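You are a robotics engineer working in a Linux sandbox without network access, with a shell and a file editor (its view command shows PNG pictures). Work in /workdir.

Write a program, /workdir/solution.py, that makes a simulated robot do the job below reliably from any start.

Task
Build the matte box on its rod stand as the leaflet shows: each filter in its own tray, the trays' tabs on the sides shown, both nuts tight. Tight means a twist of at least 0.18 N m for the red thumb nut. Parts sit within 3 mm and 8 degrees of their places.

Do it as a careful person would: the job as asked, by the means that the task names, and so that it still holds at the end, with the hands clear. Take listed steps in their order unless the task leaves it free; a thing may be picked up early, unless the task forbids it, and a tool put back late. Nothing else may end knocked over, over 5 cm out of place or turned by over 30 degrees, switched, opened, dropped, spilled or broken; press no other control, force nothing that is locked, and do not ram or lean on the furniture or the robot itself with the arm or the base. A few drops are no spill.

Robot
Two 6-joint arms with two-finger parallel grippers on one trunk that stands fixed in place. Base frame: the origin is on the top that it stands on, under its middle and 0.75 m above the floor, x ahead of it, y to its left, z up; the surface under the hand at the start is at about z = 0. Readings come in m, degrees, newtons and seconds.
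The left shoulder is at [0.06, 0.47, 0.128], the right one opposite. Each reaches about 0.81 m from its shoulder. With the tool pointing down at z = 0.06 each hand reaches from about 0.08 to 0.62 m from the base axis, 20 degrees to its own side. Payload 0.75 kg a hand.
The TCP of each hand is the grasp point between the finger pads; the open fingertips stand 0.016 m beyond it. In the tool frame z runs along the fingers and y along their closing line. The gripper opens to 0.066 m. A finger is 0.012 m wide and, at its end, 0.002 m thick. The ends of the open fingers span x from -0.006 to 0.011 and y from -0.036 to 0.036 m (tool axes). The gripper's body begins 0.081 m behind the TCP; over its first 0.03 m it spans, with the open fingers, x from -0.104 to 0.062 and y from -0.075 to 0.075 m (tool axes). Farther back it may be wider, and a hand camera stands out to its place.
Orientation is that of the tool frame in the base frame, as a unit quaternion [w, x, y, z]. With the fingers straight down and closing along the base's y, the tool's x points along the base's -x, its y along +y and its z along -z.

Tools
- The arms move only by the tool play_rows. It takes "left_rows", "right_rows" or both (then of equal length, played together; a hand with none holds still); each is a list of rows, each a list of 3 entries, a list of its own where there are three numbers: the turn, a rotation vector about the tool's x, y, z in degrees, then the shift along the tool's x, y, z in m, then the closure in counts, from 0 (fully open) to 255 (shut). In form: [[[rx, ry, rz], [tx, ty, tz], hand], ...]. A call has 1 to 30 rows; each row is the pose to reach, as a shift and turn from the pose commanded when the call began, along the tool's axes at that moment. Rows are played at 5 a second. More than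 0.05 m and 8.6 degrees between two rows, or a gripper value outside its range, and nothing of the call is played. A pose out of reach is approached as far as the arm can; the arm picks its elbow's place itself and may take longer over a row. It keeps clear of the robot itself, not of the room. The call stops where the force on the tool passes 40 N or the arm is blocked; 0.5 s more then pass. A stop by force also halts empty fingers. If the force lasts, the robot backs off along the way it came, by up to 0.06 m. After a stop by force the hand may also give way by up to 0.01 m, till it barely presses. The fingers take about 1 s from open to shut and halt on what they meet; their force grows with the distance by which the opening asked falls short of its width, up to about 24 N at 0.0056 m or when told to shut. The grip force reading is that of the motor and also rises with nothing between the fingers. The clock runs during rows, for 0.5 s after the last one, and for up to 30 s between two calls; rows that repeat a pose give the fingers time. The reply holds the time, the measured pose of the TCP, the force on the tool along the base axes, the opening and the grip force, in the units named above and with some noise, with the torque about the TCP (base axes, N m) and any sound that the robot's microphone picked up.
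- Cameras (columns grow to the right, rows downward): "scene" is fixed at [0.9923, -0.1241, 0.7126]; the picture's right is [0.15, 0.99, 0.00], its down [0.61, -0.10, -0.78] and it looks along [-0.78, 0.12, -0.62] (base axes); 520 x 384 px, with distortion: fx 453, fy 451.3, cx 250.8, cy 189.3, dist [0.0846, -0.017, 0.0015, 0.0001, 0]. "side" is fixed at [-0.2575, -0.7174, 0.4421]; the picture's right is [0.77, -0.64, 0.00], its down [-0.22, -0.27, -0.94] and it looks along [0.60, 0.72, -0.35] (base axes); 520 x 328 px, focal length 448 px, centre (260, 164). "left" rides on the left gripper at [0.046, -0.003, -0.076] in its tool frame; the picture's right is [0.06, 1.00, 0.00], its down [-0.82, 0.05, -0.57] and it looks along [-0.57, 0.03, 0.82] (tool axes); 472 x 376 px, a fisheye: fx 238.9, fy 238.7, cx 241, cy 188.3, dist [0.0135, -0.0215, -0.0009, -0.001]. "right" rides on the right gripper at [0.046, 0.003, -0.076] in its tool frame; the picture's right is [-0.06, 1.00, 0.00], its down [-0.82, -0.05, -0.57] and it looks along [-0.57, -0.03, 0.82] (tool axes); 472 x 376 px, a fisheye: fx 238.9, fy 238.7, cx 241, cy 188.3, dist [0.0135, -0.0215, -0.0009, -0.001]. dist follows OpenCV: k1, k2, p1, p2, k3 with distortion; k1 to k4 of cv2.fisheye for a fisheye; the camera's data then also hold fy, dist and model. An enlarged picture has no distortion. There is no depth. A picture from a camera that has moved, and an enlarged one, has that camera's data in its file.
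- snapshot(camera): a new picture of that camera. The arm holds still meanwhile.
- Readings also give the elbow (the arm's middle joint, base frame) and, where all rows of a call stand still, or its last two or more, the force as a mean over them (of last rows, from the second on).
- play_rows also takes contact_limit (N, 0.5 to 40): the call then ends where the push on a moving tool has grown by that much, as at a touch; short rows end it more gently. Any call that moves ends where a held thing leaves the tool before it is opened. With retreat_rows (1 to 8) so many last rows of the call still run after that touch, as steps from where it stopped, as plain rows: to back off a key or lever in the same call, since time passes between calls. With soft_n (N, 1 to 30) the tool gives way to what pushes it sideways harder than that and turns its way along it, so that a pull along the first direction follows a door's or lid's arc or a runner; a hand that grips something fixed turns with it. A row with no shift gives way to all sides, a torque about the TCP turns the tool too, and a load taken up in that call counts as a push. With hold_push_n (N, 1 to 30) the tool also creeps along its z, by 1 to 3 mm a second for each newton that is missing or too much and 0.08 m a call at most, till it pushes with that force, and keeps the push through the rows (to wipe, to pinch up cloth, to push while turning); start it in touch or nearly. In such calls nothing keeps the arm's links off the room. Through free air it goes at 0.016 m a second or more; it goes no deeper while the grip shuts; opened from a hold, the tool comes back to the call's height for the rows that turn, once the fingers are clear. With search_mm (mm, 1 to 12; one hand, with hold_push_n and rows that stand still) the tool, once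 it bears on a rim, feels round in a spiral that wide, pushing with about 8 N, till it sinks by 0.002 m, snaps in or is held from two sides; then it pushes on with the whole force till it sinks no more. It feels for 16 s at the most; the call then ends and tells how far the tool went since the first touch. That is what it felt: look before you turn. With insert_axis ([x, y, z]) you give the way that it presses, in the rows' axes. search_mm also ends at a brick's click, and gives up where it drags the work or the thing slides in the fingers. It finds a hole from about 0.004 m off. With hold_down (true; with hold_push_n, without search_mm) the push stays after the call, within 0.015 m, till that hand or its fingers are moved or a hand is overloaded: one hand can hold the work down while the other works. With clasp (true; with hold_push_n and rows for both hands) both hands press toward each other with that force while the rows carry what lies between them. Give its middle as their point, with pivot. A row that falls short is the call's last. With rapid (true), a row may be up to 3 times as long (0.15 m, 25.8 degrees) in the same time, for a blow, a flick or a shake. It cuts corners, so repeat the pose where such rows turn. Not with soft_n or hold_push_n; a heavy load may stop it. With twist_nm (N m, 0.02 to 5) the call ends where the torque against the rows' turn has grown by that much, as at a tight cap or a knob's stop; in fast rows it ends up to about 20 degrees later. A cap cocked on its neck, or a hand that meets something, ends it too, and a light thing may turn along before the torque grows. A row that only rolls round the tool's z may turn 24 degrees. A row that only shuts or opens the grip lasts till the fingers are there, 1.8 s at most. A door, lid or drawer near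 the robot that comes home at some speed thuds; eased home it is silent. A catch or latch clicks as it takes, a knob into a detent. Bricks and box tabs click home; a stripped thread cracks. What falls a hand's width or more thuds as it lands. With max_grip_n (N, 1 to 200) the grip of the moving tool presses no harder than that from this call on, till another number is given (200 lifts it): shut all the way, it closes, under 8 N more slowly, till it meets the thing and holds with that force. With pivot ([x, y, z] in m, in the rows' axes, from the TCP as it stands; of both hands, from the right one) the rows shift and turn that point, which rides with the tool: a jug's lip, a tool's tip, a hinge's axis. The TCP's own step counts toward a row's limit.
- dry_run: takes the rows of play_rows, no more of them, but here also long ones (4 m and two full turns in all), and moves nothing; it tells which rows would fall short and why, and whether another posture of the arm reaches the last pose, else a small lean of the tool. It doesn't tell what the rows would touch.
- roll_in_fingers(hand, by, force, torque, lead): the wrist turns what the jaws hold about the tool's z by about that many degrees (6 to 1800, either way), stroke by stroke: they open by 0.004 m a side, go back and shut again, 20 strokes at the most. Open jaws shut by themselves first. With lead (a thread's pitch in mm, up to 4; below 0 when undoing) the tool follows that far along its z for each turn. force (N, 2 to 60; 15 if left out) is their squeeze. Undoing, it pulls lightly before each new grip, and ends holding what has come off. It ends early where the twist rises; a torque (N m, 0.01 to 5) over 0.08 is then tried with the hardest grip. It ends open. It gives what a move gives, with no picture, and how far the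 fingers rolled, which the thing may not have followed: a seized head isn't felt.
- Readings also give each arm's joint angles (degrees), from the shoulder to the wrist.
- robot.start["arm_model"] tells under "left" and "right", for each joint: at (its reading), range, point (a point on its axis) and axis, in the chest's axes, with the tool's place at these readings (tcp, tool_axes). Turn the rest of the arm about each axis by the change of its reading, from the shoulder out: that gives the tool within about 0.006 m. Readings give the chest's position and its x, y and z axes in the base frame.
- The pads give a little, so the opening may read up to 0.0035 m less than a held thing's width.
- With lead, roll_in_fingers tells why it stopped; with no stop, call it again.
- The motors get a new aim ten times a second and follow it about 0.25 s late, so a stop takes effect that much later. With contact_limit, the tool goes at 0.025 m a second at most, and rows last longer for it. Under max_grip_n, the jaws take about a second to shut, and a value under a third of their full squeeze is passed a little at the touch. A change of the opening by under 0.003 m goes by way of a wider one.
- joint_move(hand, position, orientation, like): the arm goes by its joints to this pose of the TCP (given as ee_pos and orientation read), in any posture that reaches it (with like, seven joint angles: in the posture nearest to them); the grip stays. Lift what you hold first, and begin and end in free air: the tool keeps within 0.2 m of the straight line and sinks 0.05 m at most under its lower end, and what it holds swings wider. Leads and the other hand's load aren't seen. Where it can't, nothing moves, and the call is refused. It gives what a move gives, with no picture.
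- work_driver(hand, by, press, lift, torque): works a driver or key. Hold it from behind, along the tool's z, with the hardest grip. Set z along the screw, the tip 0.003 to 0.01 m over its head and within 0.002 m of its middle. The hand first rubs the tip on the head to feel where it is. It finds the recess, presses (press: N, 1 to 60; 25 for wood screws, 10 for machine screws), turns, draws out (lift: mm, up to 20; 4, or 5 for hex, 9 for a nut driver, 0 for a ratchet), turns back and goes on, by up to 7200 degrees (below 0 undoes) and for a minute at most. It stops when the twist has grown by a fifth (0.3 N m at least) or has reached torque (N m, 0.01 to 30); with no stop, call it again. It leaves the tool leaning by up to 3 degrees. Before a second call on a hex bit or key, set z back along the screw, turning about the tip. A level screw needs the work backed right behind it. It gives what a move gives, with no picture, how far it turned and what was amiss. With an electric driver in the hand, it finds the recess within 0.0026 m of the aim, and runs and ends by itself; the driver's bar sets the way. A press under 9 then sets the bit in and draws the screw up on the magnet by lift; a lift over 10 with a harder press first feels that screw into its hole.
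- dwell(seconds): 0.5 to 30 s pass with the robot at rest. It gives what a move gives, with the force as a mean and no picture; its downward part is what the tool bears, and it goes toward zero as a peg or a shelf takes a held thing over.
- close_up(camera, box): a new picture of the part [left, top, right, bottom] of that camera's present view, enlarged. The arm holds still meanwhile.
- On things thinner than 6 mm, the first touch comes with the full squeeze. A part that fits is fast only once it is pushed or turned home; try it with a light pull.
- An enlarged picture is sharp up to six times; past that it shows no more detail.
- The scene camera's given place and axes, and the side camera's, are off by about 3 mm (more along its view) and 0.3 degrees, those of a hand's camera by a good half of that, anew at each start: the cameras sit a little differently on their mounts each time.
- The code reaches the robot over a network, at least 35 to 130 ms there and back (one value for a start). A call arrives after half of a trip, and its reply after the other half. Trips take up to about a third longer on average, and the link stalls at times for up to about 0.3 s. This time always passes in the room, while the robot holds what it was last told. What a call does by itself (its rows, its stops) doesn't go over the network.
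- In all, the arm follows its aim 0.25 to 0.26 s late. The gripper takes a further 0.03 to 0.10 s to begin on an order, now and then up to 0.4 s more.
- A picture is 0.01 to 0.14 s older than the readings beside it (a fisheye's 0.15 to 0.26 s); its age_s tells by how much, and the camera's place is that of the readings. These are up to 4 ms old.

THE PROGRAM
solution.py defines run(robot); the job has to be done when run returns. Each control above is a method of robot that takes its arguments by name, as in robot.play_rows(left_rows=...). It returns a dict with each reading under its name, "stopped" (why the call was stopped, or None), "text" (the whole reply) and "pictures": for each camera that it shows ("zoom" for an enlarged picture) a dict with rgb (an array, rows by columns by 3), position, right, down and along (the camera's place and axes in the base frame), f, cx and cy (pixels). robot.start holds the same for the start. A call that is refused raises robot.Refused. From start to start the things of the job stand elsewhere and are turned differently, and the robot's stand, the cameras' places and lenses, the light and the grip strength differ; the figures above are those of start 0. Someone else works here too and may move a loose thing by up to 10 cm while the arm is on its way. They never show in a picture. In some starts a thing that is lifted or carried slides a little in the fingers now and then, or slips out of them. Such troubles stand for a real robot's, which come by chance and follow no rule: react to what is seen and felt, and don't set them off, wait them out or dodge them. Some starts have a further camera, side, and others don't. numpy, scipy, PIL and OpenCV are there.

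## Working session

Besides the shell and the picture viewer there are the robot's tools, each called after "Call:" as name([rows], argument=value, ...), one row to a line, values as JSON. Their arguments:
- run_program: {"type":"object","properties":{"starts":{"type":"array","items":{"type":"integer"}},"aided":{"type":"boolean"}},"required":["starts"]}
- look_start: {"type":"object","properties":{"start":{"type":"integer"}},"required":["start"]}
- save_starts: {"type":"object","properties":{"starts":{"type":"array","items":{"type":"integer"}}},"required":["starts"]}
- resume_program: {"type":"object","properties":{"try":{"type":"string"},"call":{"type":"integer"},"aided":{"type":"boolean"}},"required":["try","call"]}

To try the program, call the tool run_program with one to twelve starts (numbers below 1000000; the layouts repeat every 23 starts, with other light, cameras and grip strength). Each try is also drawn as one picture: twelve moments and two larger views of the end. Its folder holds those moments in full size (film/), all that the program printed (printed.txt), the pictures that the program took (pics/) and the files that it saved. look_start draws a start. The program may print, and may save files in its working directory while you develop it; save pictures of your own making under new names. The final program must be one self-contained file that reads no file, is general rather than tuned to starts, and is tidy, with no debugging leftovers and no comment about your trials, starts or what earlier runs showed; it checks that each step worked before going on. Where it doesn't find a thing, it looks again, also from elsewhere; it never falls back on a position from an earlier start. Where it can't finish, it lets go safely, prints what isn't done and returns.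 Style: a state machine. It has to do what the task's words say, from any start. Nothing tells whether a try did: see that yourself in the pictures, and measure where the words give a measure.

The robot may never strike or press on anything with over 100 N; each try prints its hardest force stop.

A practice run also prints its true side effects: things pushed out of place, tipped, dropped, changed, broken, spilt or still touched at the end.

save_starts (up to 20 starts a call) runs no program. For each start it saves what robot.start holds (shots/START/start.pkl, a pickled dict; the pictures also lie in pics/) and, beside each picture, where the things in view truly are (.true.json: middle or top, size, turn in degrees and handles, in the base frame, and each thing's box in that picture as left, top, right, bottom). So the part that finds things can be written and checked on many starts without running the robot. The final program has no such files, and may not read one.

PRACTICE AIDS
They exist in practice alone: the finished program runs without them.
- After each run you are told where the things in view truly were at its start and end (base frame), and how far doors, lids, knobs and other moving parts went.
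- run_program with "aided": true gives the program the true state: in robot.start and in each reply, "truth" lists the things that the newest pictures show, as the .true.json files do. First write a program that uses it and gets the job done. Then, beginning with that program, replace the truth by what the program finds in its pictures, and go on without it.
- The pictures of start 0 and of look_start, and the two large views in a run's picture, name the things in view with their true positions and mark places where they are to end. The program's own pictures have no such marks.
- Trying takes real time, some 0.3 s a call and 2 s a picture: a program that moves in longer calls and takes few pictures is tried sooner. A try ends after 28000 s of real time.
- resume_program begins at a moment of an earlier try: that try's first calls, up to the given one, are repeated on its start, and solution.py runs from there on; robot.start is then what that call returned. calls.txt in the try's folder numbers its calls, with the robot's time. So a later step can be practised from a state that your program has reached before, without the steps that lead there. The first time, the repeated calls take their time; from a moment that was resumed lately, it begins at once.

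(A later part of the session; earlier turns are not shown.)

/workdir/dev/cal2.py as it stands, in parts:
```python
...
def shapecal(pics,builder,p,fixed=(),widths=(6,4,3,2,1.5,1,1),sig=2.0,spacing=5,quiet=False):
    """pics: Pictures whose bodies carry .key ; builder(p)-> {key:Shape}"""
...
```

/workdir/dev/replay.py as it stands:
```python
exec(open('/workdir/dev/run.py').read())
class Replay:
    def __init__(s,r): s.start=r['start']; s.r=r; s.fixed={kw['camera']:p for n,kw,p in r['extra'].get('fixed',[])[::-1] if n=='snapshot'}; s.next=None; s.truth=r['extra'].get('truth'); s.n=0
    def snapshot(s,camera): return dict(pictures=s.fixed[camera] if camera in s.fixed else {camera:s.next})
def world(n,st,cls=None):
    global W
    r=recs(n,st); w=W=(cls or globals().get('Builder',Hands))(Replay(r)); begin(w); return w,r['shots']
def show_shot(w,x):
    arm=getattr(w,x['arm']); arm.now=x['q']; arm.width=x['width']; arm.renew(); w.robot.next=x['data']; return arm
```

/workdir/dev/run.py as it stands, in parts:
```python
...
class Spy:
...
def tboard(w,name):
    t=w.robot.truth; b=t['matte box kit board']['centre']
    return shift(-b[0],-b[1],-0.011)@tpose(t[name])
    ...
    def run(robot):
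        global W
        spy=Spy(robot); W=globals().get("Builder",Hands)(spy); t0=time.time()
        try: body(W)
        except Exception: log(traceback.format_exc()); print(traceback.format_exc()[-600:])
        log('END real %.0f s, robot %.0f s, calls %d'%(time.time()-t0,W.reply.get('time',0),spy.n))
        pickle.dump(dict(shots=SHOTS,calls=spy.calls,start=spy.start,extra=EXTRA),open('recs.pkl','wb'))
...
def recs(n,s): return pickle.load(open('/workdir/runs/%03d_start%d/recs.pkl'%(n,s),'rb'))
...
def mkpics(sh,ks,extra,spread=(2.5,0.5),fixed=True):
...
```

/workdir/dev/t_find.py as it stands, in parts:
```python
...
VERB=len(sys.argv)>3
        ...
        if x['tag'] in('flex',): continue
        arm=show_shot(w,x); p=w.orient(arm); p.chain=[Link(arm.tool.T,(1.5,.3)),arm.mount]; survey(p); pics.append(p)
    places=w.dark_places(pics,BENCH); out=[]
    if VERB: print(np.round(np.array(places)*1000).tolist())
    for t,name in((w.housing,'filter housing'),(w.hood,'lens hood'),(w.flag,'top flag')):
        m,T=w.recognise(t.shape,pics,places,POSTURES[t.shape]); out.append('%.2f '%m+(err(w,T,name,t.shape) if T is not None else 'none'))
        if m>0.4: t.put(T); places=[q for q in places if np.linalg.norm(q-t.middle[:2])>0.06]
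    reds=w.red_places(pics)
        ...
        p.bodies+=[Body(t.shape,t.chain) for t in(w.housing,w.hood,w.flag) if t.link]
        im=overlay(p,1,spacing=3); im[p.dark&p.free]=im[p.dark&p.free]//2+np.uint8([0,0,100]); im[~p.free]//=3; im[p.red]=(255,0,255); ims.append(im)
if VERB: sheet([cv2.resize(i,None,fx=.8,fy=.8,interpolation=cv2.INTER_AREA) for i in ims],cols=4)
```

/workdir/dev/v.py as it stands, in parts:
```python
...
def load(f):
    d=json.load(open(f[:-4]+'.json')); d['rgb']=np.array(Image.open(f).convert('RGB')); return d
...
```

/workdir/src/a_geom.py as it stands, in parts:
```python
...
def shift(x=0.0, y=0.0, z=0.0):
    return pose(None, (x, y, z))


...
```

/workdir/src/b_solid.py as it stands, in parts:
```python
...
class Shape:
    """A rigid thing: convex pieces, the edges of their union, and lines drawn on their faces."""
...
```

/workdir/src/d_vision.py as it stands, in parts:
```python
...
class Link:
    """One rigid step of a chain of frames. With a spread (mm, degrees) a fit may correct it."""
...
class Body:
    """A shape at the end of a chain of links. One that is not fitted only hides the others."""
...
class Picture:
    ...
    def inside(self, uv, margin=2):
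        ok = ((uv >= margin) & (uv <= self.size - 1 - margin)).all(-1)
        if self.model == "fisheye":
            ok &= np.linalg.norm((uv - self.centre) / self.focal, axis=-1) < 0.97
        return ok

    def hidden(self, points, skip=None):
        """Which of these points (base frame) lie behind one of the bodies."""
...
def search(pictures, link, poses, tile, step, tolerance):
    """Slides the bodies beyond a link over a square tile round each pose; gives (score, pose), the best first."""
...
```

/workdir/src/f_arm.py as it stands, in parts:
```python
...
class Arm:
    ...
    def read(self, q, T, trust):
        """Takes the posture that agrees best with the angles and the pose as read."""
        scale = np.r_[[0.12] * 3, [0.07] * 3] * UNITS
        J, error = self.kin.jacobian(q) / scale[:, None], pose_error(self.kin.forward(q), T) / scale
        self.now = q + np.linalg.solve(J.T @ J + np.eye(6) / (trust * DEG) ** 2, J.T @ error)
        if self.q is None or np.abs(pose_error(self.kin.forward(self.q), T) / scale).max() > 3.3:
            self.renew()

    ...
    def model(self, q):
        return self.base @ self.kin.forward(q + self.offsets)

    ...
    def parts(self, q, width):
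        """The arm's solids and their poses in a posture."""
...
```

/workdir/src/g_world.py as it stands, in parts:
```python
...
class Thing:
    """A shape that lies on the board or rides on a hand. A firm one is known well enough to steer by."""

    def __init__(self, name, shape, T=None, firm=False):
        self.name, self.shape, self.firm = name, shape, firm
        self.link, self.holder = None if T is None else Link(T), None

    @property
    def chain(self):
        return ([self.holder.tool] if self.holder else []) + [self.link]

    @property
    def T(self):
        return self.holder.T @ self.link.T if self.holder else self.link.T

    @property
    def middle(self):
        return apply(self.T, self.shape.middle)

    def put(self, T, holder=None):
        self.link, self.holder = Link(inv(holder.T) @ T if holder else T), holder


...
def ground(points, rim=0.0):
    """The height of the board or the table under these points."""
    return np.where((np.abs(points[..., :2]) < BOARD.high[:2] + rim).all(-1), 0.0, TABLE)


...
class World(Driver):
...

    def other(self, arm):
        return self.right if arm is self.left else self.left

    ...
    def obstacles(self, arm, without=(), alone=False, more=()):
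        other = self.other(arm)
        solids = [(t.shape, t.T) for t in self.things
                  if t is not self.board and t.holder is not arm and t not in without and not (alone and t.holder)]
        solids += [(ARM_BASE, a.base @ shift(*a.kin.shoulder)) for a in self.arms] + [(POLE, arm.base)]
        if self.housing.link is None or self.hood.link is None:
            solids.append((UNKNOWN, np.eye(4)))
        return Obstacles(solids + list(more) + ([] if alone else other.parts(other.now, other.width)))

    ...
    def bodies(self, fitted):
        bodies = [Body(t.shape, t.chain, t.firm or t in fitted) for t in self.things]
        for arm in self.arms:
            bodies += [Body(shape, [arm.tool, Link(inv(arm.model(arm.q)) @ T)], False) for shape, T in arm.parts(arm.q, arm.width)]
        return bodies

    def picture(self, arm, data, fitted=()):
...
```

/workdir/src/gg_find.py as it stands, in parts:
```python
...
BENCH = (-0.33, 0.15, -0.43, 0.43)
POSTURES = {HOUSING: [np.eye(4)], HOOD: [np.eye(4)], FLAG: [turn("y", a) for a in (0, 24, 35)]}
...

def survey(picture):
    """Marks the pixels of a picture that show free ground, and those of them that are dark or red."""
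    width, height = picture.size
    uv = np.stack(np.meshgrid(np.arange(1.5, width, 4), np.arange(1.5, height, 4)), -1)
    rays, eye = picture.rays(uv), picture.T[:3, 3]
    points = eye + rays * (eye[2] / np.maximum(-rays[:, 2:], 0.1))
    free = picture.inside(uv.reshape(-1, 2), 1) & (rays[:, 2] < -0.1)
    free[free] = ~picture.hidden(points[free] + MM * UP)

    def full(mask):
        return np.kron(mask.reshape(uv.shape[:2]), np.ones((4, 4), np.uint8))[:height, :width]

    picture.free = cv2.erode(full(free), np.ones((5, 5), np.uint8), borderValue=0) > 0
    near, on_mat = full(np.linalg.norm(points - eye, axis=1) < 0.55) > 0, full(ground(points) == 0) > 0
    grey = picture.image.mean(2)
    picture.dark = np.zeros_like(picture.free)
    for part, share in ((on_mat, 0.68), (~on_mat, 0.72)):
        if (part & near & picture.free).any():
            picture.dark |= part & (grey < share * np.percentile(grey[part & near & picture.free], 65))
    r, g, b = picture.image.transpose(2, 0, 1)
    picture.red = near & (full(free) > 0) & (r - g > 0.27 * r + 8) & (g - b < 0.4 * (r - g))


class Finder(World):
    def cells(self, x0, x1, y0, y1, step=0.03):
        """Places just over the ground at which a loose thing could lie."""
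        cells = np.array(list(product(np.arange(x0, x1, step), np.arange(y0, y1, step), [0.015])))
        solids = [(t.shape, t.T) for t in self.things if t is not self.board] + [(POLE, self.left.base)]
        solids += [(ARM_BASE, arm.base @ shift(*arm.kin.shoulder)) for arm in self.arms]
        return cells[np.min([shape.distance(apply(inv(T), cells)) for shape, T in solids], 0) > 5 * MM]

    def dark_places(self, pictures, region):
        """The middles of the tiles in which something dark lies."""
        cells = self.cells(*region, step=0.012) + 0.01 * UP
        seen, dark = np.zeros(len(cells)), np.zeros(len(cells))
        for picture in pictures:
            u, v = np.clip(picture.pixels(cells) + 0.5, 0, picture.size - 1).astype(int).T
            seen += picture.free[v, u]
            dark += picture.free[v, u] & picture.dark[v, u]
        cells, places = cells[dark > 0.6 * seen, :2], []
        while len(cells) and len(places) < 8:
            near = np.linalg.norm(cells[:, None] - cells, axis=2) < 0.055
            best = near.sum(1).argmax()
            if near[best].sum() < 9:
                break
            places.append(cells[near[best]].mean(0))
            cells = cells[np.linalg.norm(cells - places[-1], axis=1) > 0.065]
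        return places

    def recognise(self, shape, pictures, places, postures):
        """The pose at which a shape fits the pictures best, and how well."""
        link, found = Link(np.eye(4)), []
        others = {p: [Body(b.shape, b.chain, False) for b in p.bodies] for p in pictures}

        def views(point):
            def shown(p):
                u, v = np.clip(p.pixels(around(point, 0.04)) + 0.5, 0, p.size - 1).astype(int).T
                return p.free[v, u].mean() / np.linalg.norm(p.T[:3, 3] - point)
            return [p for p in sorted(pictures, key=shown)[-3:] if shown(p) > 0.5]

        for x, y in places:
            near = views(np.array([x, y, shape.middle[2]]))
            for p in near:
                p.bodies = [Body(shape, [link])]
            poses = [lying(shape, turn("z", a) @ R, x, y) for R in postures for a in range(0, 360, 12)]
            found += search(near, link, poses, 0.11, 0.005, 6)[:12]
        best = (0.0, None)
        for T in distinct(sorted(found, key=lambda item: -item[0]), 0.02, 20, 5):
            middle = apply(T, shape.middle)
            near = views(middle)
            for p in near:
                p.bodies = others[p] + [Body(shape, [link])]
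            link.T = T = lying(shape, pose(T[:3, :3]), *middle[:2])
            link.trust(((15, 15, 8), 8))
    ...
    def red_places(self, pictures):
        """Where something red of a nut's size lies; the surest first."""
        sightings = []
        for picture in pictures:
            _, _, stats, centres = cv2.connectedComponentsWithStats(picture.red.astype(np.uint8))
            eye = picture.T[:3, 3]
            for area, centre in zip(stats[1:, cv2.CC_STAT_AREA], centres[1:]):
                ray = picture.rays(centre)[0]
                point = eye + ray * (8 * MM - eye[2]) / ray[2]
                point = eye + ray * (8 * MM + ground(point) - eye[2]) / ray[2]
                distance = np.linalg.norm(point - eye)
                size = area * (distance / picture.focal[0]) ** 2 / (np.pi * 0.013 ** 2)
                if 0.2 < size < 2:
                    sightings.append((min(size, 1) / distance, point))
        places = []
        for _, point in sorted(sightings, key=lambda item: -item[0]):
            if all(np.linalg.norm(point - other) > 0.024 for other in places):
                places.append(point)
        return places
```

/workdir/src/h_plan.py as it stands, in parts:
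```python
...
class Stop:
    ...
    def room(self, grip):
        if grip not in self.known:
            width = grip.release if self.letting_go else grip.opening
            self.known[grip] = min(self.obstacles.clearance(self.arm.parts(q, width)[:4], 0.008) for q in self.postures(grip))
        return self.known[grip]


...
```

View /workdir/view/a.png

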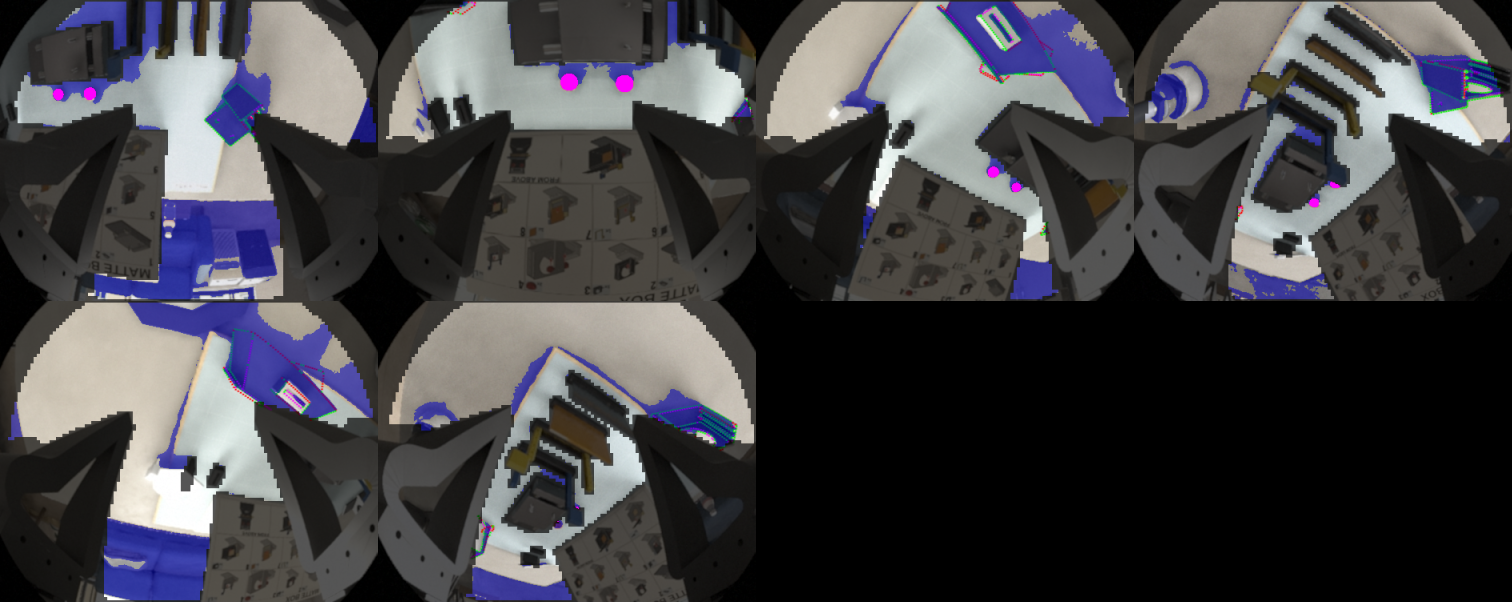

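```bash
cd /workdir && python3 - <<'E'
s=open('src/gg_find.py').read()
a=s.index('def survey(picture):'); b=s.index('class Finder')
s=s[:a]+'''def on_level(picture, uv, height):
    """Where the rays through these pixels meet a level plane."""
    rays, eye = picture.rays(uv), picture.T[:3, 3]
    return eye + rays * ((eye[2] - height) / np.maximum(-rays[:, 2:], 0.05))


def mask_known(picture):
    """Leaves free those pixels that show neither a known thing nor the far room."""
    width, height = picture.size
    uv = np.stack(np.meshgrid(np.arange(1.5, width, 4), np.arange(1.5, height, 4)), -1)
    points = on_level(picture, uv, MM)
    free = picture.inside(uv.reshape(-1, 2), 1) & (np.linalg.norm(points - picture.T[:3, 3], axis=1) < 0.75)
    free[free] = ~picture.hidden(points[free])
    picture.free = np.kron(free.reshape(uv.shape[:2]), np.ones((4, 4), bool))[:height, :width]


def strange_edges(picture):
    """Points just over the board at which the picture shows an edge that nothing known explains."""
    edges = cv2.Canny(picture.image.astype(np.uint8), 22, 45) > 0
    v, u = np.nonzero(edges & (cv2.erode(picture.free.astype(np.uint8), np.ones((7, 7), np.uint8), borderValue=0) > 0))
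    uv = np.c_[np.r_[0, u], np.r_[0, v]]
    rim = np.abs((np.abs(on_level(picture, uv, -4 * MM)[:, :2]) - BOARD.high[:2]).max(1)) < 0.012
    return on_level(picture, uv, 0.035)[~rim]


'''+s[b:]
a=s.index('    def dark_places'); b=s.index('    def recognise')
s=s[:a]+'''    def busy_tiles(self, pictures, region):
        """The middles of the tiles of a region that show strange edges, those with the most first."""
        x0, x1, y0, y1 = region
        tiles = np.array(list(product(np.arange(x0 + 0.045, x1, 0.09), np.arange(y0 + 0.045, y1, 0.09))))
        lengths = np.zeros(len(tiles))
        for picture in pictures:
            mask_known(picture)
            points = strange_edges(picture)
            pitch = np.linalg.norm(points - picture.T[:3, 3], axis=1) / picture.focal[0]
            nearness = np.exp(-(np.linalg.norm(tiles[:, None] - points[:, :2], axis=2) / 0.08) ** 4)
            lengths = np.maximum(lengths, nearness @ pitch)
        return [tiles[k] for k in np.argsort(-lengths) if lengths[k] > 0.09]

'''+s[b:]
s=s.replace("search(near, link, poses, 0.11, 0.005, 6)","search(near, link, poses, 0.1, 0.005, 6)")
s=s.replace('''            _, _, stats, centres = cv2.connectedComponentsWithStats(picture.red.astype(np.uint8))
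            eye = picture.T[:3, 3]
            for area, centre in zip(stats[1:, cv2.CC_STAT_AREA], centres[1:]):
                ray = picture.rays(centre)[0]
                point = eye + ray * (8 * MM - eye[2]) / ray[2]
                point = eye + ray * (8 * MM + ground(point) - eye[2]) / ray[2]
                distance = np.linalg.norm(point - eye)
''','''            r, g, b = picture.image.transpose(2, 0, 1)
            red = picture.free & (r - g > 0.27 * r + 8) & (g - b < 0.4 * (r - g))
            _, _, stats, centres = cv2.connectedComponentsWithStats(red.astype(np.uint8))
            for area, centre in zip(stats[1:, cv2.CC_STAT_AREA], centres[1:]):
                point = on_level(picture, centre, 8 * MM + ground(on_level(picture, centre, 8 * MM)))[0]
                distance = np.linalg.norm(point - picture.T[:3, 3])
''')
open('src/gg_find.py','w').write(s)
s=open('src/g_world.py').read()
s=s.replace('''            bodies += [Body(shape, [arm.tool, Link(inv(arm.model(arm.q)) @ T)], False) for shape, T in arm.parts(arm.q, arm.width)]
''','''            bodies += [Body(shape, [arm.tool, Link(inv(arm.model(arm.q)) @ T)], False) for shape, T in arm.parts(arm.q, arm.width)]
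        bodies += [Body(shape, [Link(T)], False) for shape, T in self.trunk]
''')
s=s.replace('''        solids += [(ARM_BASE, a.base @ shift(*a.kin.shoulder)) for a in self.arms] + [(POLE, arm.base)]
''','''        solids += self.trunk
''')
s=s.replace('''    def other(self, arm):''','''    @property
    def trunk(self):
        return [(ARM_BASE, arm.base @ shift(*arm.kin.shoulder)) for arm in self.arms] + [(POLE, self.left.base)]

    def other(self, arm):''')
open('src/g_world.py','w').write(s)
s=open('src/gg_find.py').read()
s=s.replace('''if t is not self.board] + [(POLE, self.left.base)]
        solids += [(ARM_BASE, arm.base @ shift(*arm.kin.shoulder)) for arm in self.arms]
''','''if t is not self.board] + self.trunk
''')
open('src/gg_find.py','w').write(s)
s=open('dev/t_find.py').read()
s=s.replace("survey(p); ","").replace('''    places=w.dark_places(pics,BENCH); out=[]
    if VERB: print(np.round(np.array(places)*1000).tolist())
''','''    out=[]
''').replace("        m,T=w.recognise(t.shape,pics,places,POSTURES[t.shape]); out.append('%.2f '%m+","        places=w.busy_tiles(pics,BENCH); G=tboard(w,name)[:2,3]; rank=[k for k,q in enumerate(places) if np.abs(q-G).max()<0.05]\n        m,T=w.recognise(t.shape,pics,places[:12],POSTURES[t.shape]); out.append('%s/%d %.2f '%(rank[:1],len(places),m)+")
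s=s.replace("if m>0.4: t.put(T); places=[q for q in places if np.linalg.norm(q-t.middle[:2])>0.06]","if m>0.55:\n            t.put(T)\n            for p in pics: p.bodies.append(Body(t.shape,t.chain,False))")
s=s.replace("im[p.dark&p.free]=im[p.dark&p.free]//2+np.uint8([0,0,100]); im[~p.free]//=3; im[p.red]=(255,0,255);","im[cv2.Canny(p.image.astype(np.uint8),22,45)>0]=(0,0,255); im[~p.free]//=2;")
open('dev/t_find.py','w').write(s)
E
(python3 dev/t_find.py 21 "[24,26]" v | grep -v cand & python3 dev/t_find.py 21 "[23,25]"; wait)
```

```text
23 22s 7 [0]/44 0.70 housing d[ 2. -0. -5.] yaw-0 tilt 2/0 | [7]/44 0.80 hood d[-0. -1.  1.] yaw+0 tilt 1/0 | [6]/42 0.85 flag d[ 0. -0. -1.] yaw+0 tilt 2/0 | reds 2 1 3
24 21s 6 [1]/41 0.73 housing d[ 0. -0. -1.] yaw-1 tilt 7/7 | [0]/40 0.71 hood d[-1. -1.  3.] yaw+0 tilt 2/0 | [1]/37 0.51 flag d[-219.  582.   25.] yaw+19 tilt 2/22 | reds 2 0 1
26 21s 6 [2]/47 0.72 housing d[ 1.  0. -3.] yaw-0 tilt 1/0 | [0]/47 0.76 hood d[-5.  3. -7.] yaw-1 tilt 11/9 | [3]/46 0.72 flag d[-0. -1.  2.] yaw+1 tilt 36/36 | reds 2 1 2
25 23s 6 [1]/44 0.75 housing d[ 2. -1. -0.] yaw-1 tilt 6/6 | [5]/43 0.86 hood d[-1.  1.  3.] yaw+0 tilt 4/5 | [3]/44 0.74 flag d[-2.  1.  3.] yaw-1 tilt 27/27 | reds 2 2 3
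```

View /workdir/view/a.png

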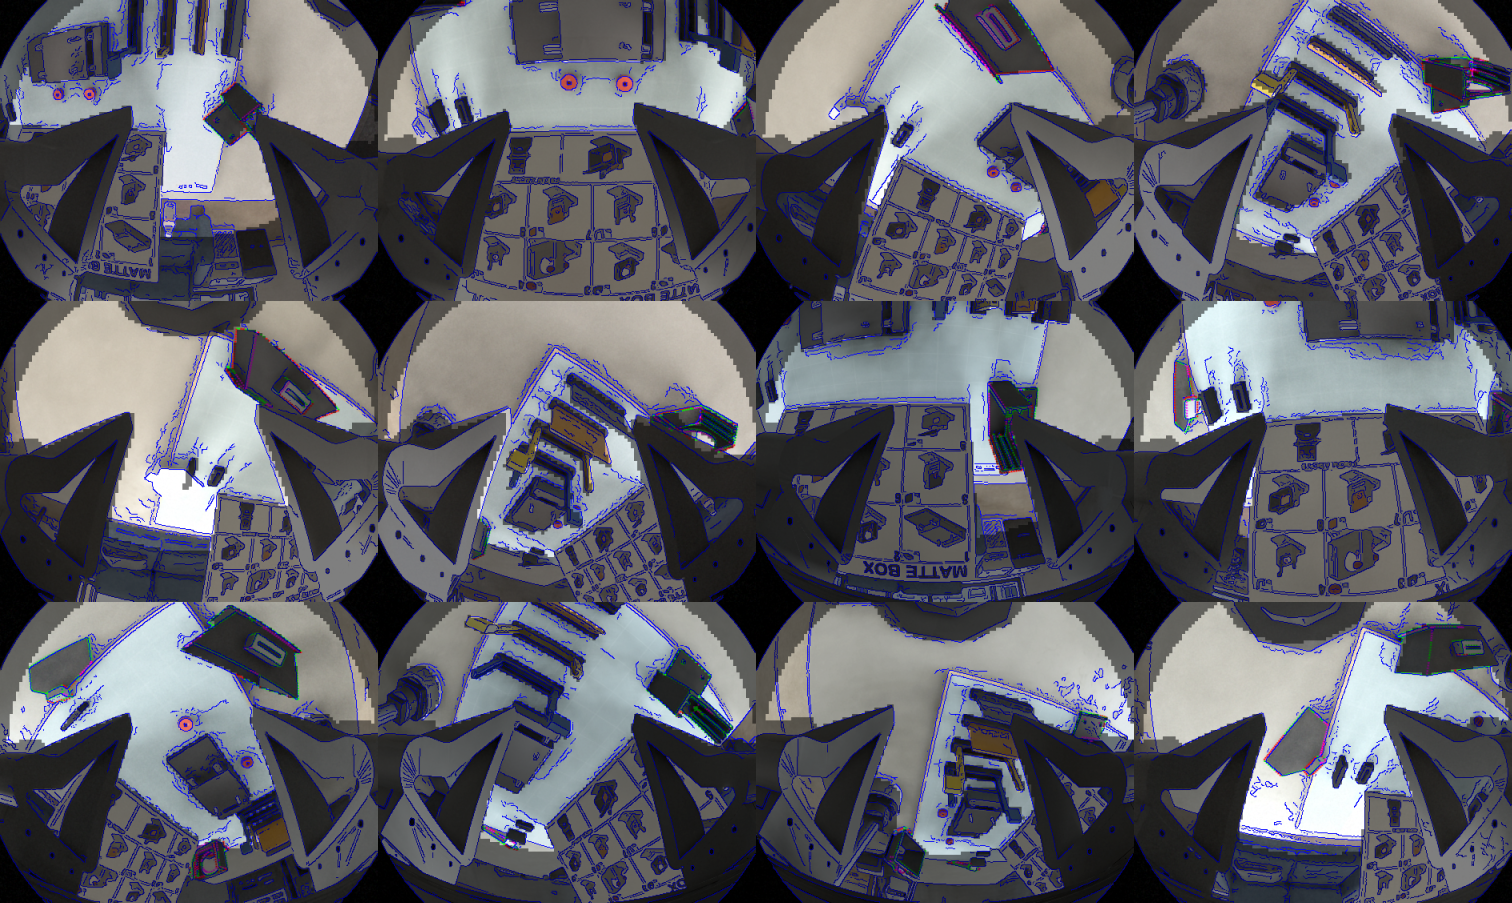

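```bash
cd /workdir && sed -i 's/cv2.Canny(picture.image.astype(np.uint8), 22, 45)/cv2.Canny(picture.image.astype(np.uint8), 45, 90)/' src/gg_find.py && cat > dev/c_stand.py <<'E'
exec(open('/workdir/dev/run.py').read())
def build(p):
    return {'s':Shape([box(-105,105,-50,50,0,p['bt'],bevel=p['bev']),box(p['c0'],p['c1'],-p['cw'],p['cw'],p['cb'],p['ct'],bevel=p['bev']),box(-105,p['e1'],-p['ew'],p['ew'],p['bt'],p['et'],bevel=p['bev'])]
      +[rod(p['sx'],s*p['sy'],3,'z',p['ct'],p['st'],12) for s in SIDES]+[rod(s*30,p['rz'],7.5,'x',p['e1'],p['r1'],16) for s in SIDES])}
for n,st in((21,23),(21,24),(21,25),(21,26),(18,None),(16,None)):
    try: r=recs(n,st) if st is not None else pickle.load(open(glob.glob('/workdir/runs/%03d_*/recs.pkl'%n)[0],'rb'))
    except Exception as e: print(n,e); continue
    sh=r['shots']; ks=[k for k,x in enumerate(sh) if (x['tag']=='flex' if n==21 else x['tag'].startswith(('stand','stud','nut')))]
    if not ks: print(n,set(x['tag'] for x in sh)); continue
    pics=mkpics(sh,ks,[Body(LEAFLET,[])],spread=(2,.4))
    for p in pics: p.bodies[1].key='s'
    p0=dict(bt=12,bev=2,c0=-74,c1=32,cw=48,cb=19,ct=41,e1=-86,ew=44.8,et=41,sx=-50.3,sy=28,st=61,rz=30,r1=55.3)
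    out=shapecal(pics,build,p0,fixed=('bev',),quiet=True,widths=(2,1.5,1,1)); print(n,st,len(ks),{k:round(float(v),1) for k,v in out.items()})
E
sed -n 20,48p dev/cal2.py | grep -n "return" ; python3 dev/c_stand.py
```

```text
24:    return p
26:    b=Body(shapes[key],chain,fitted); b.key=key; return b
27:def tw(T): return to_twist(T)/np.r_[[MM]*3,[DEG]*3]
29:    q=r[h+'_orientation']; return pose(Rotation.from_quat([q[1],q[2],q[3],q[0]]).as_matrix(),r[h+'_ee_pos'])
21 23 14 {'bt': 11.1, 'bev': 2.0, 'c0': -73.0, 'c1': 31.7, 'cw': 47.8, 'cb': 17.3, 'ct': 40.2, 'e1': -85.7, 'ew': 44.3, 'et': 39.4, 'sx': -49.8, 'sy': 28.1, 'st': 58.5, 'rz': 28.8, 'r1': 55.3}
21 24 14 {'bt': 10.4, 'bev': 2.0, 'c0': -73.2, 'c1': 31.5, 'cw': 47.8, 'cb': 17.6, 'ct': 40.1, 'e1': -85.5, 'ew': 44.5, 'et': 39.4, 'sx': -50.0, 'sy': 28.1, 'st': 59.0, 'rz': 28.9, 'r1': 55.1}
21 25 15 {'bt': 10.9, 'bev': 2.0, 'c0': -72.8, 'c1': 31.9, 'cw': 47.8, 'cb': 16.5, 'ct': 40.0, 'e1': -85.5, 'ew': 44.3, 'et': 39.2, 'sx': -50.2, 'sy': 28.1, 'st': 59.7, 'rz': 27.9, 'r1': 55.9}
21 26 14 {'bt': 10.5, 'bev': 2.0, 'c0': -73.1, 'c1': 31.6, 'cw': 47.9, 'cb': 17.3, 'ct': 40.1, 'e1': -85.7, 'ew': 44.4, 'et': 39.4, 'sx': -49.9, 'sy': 27.9, 'st': 59.3, 'rz': 28.6, 'r1': 55.2}
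18 None 1 {'bt': 10.9, 'bev': 2.0, 'c0': -71.8, 'c1': 30.2, 'cw': 47.1, 'cb': 24.5, 'ct': 42.8, 'e1': -85.9, 'ew': 45.2, 'et': 39.9, 'sx': -49.2, 'sy': 28.5, 'st': 61.6, 'rz': 30.0, 'r1': 55.2}
16 {'view', 'start'}
```

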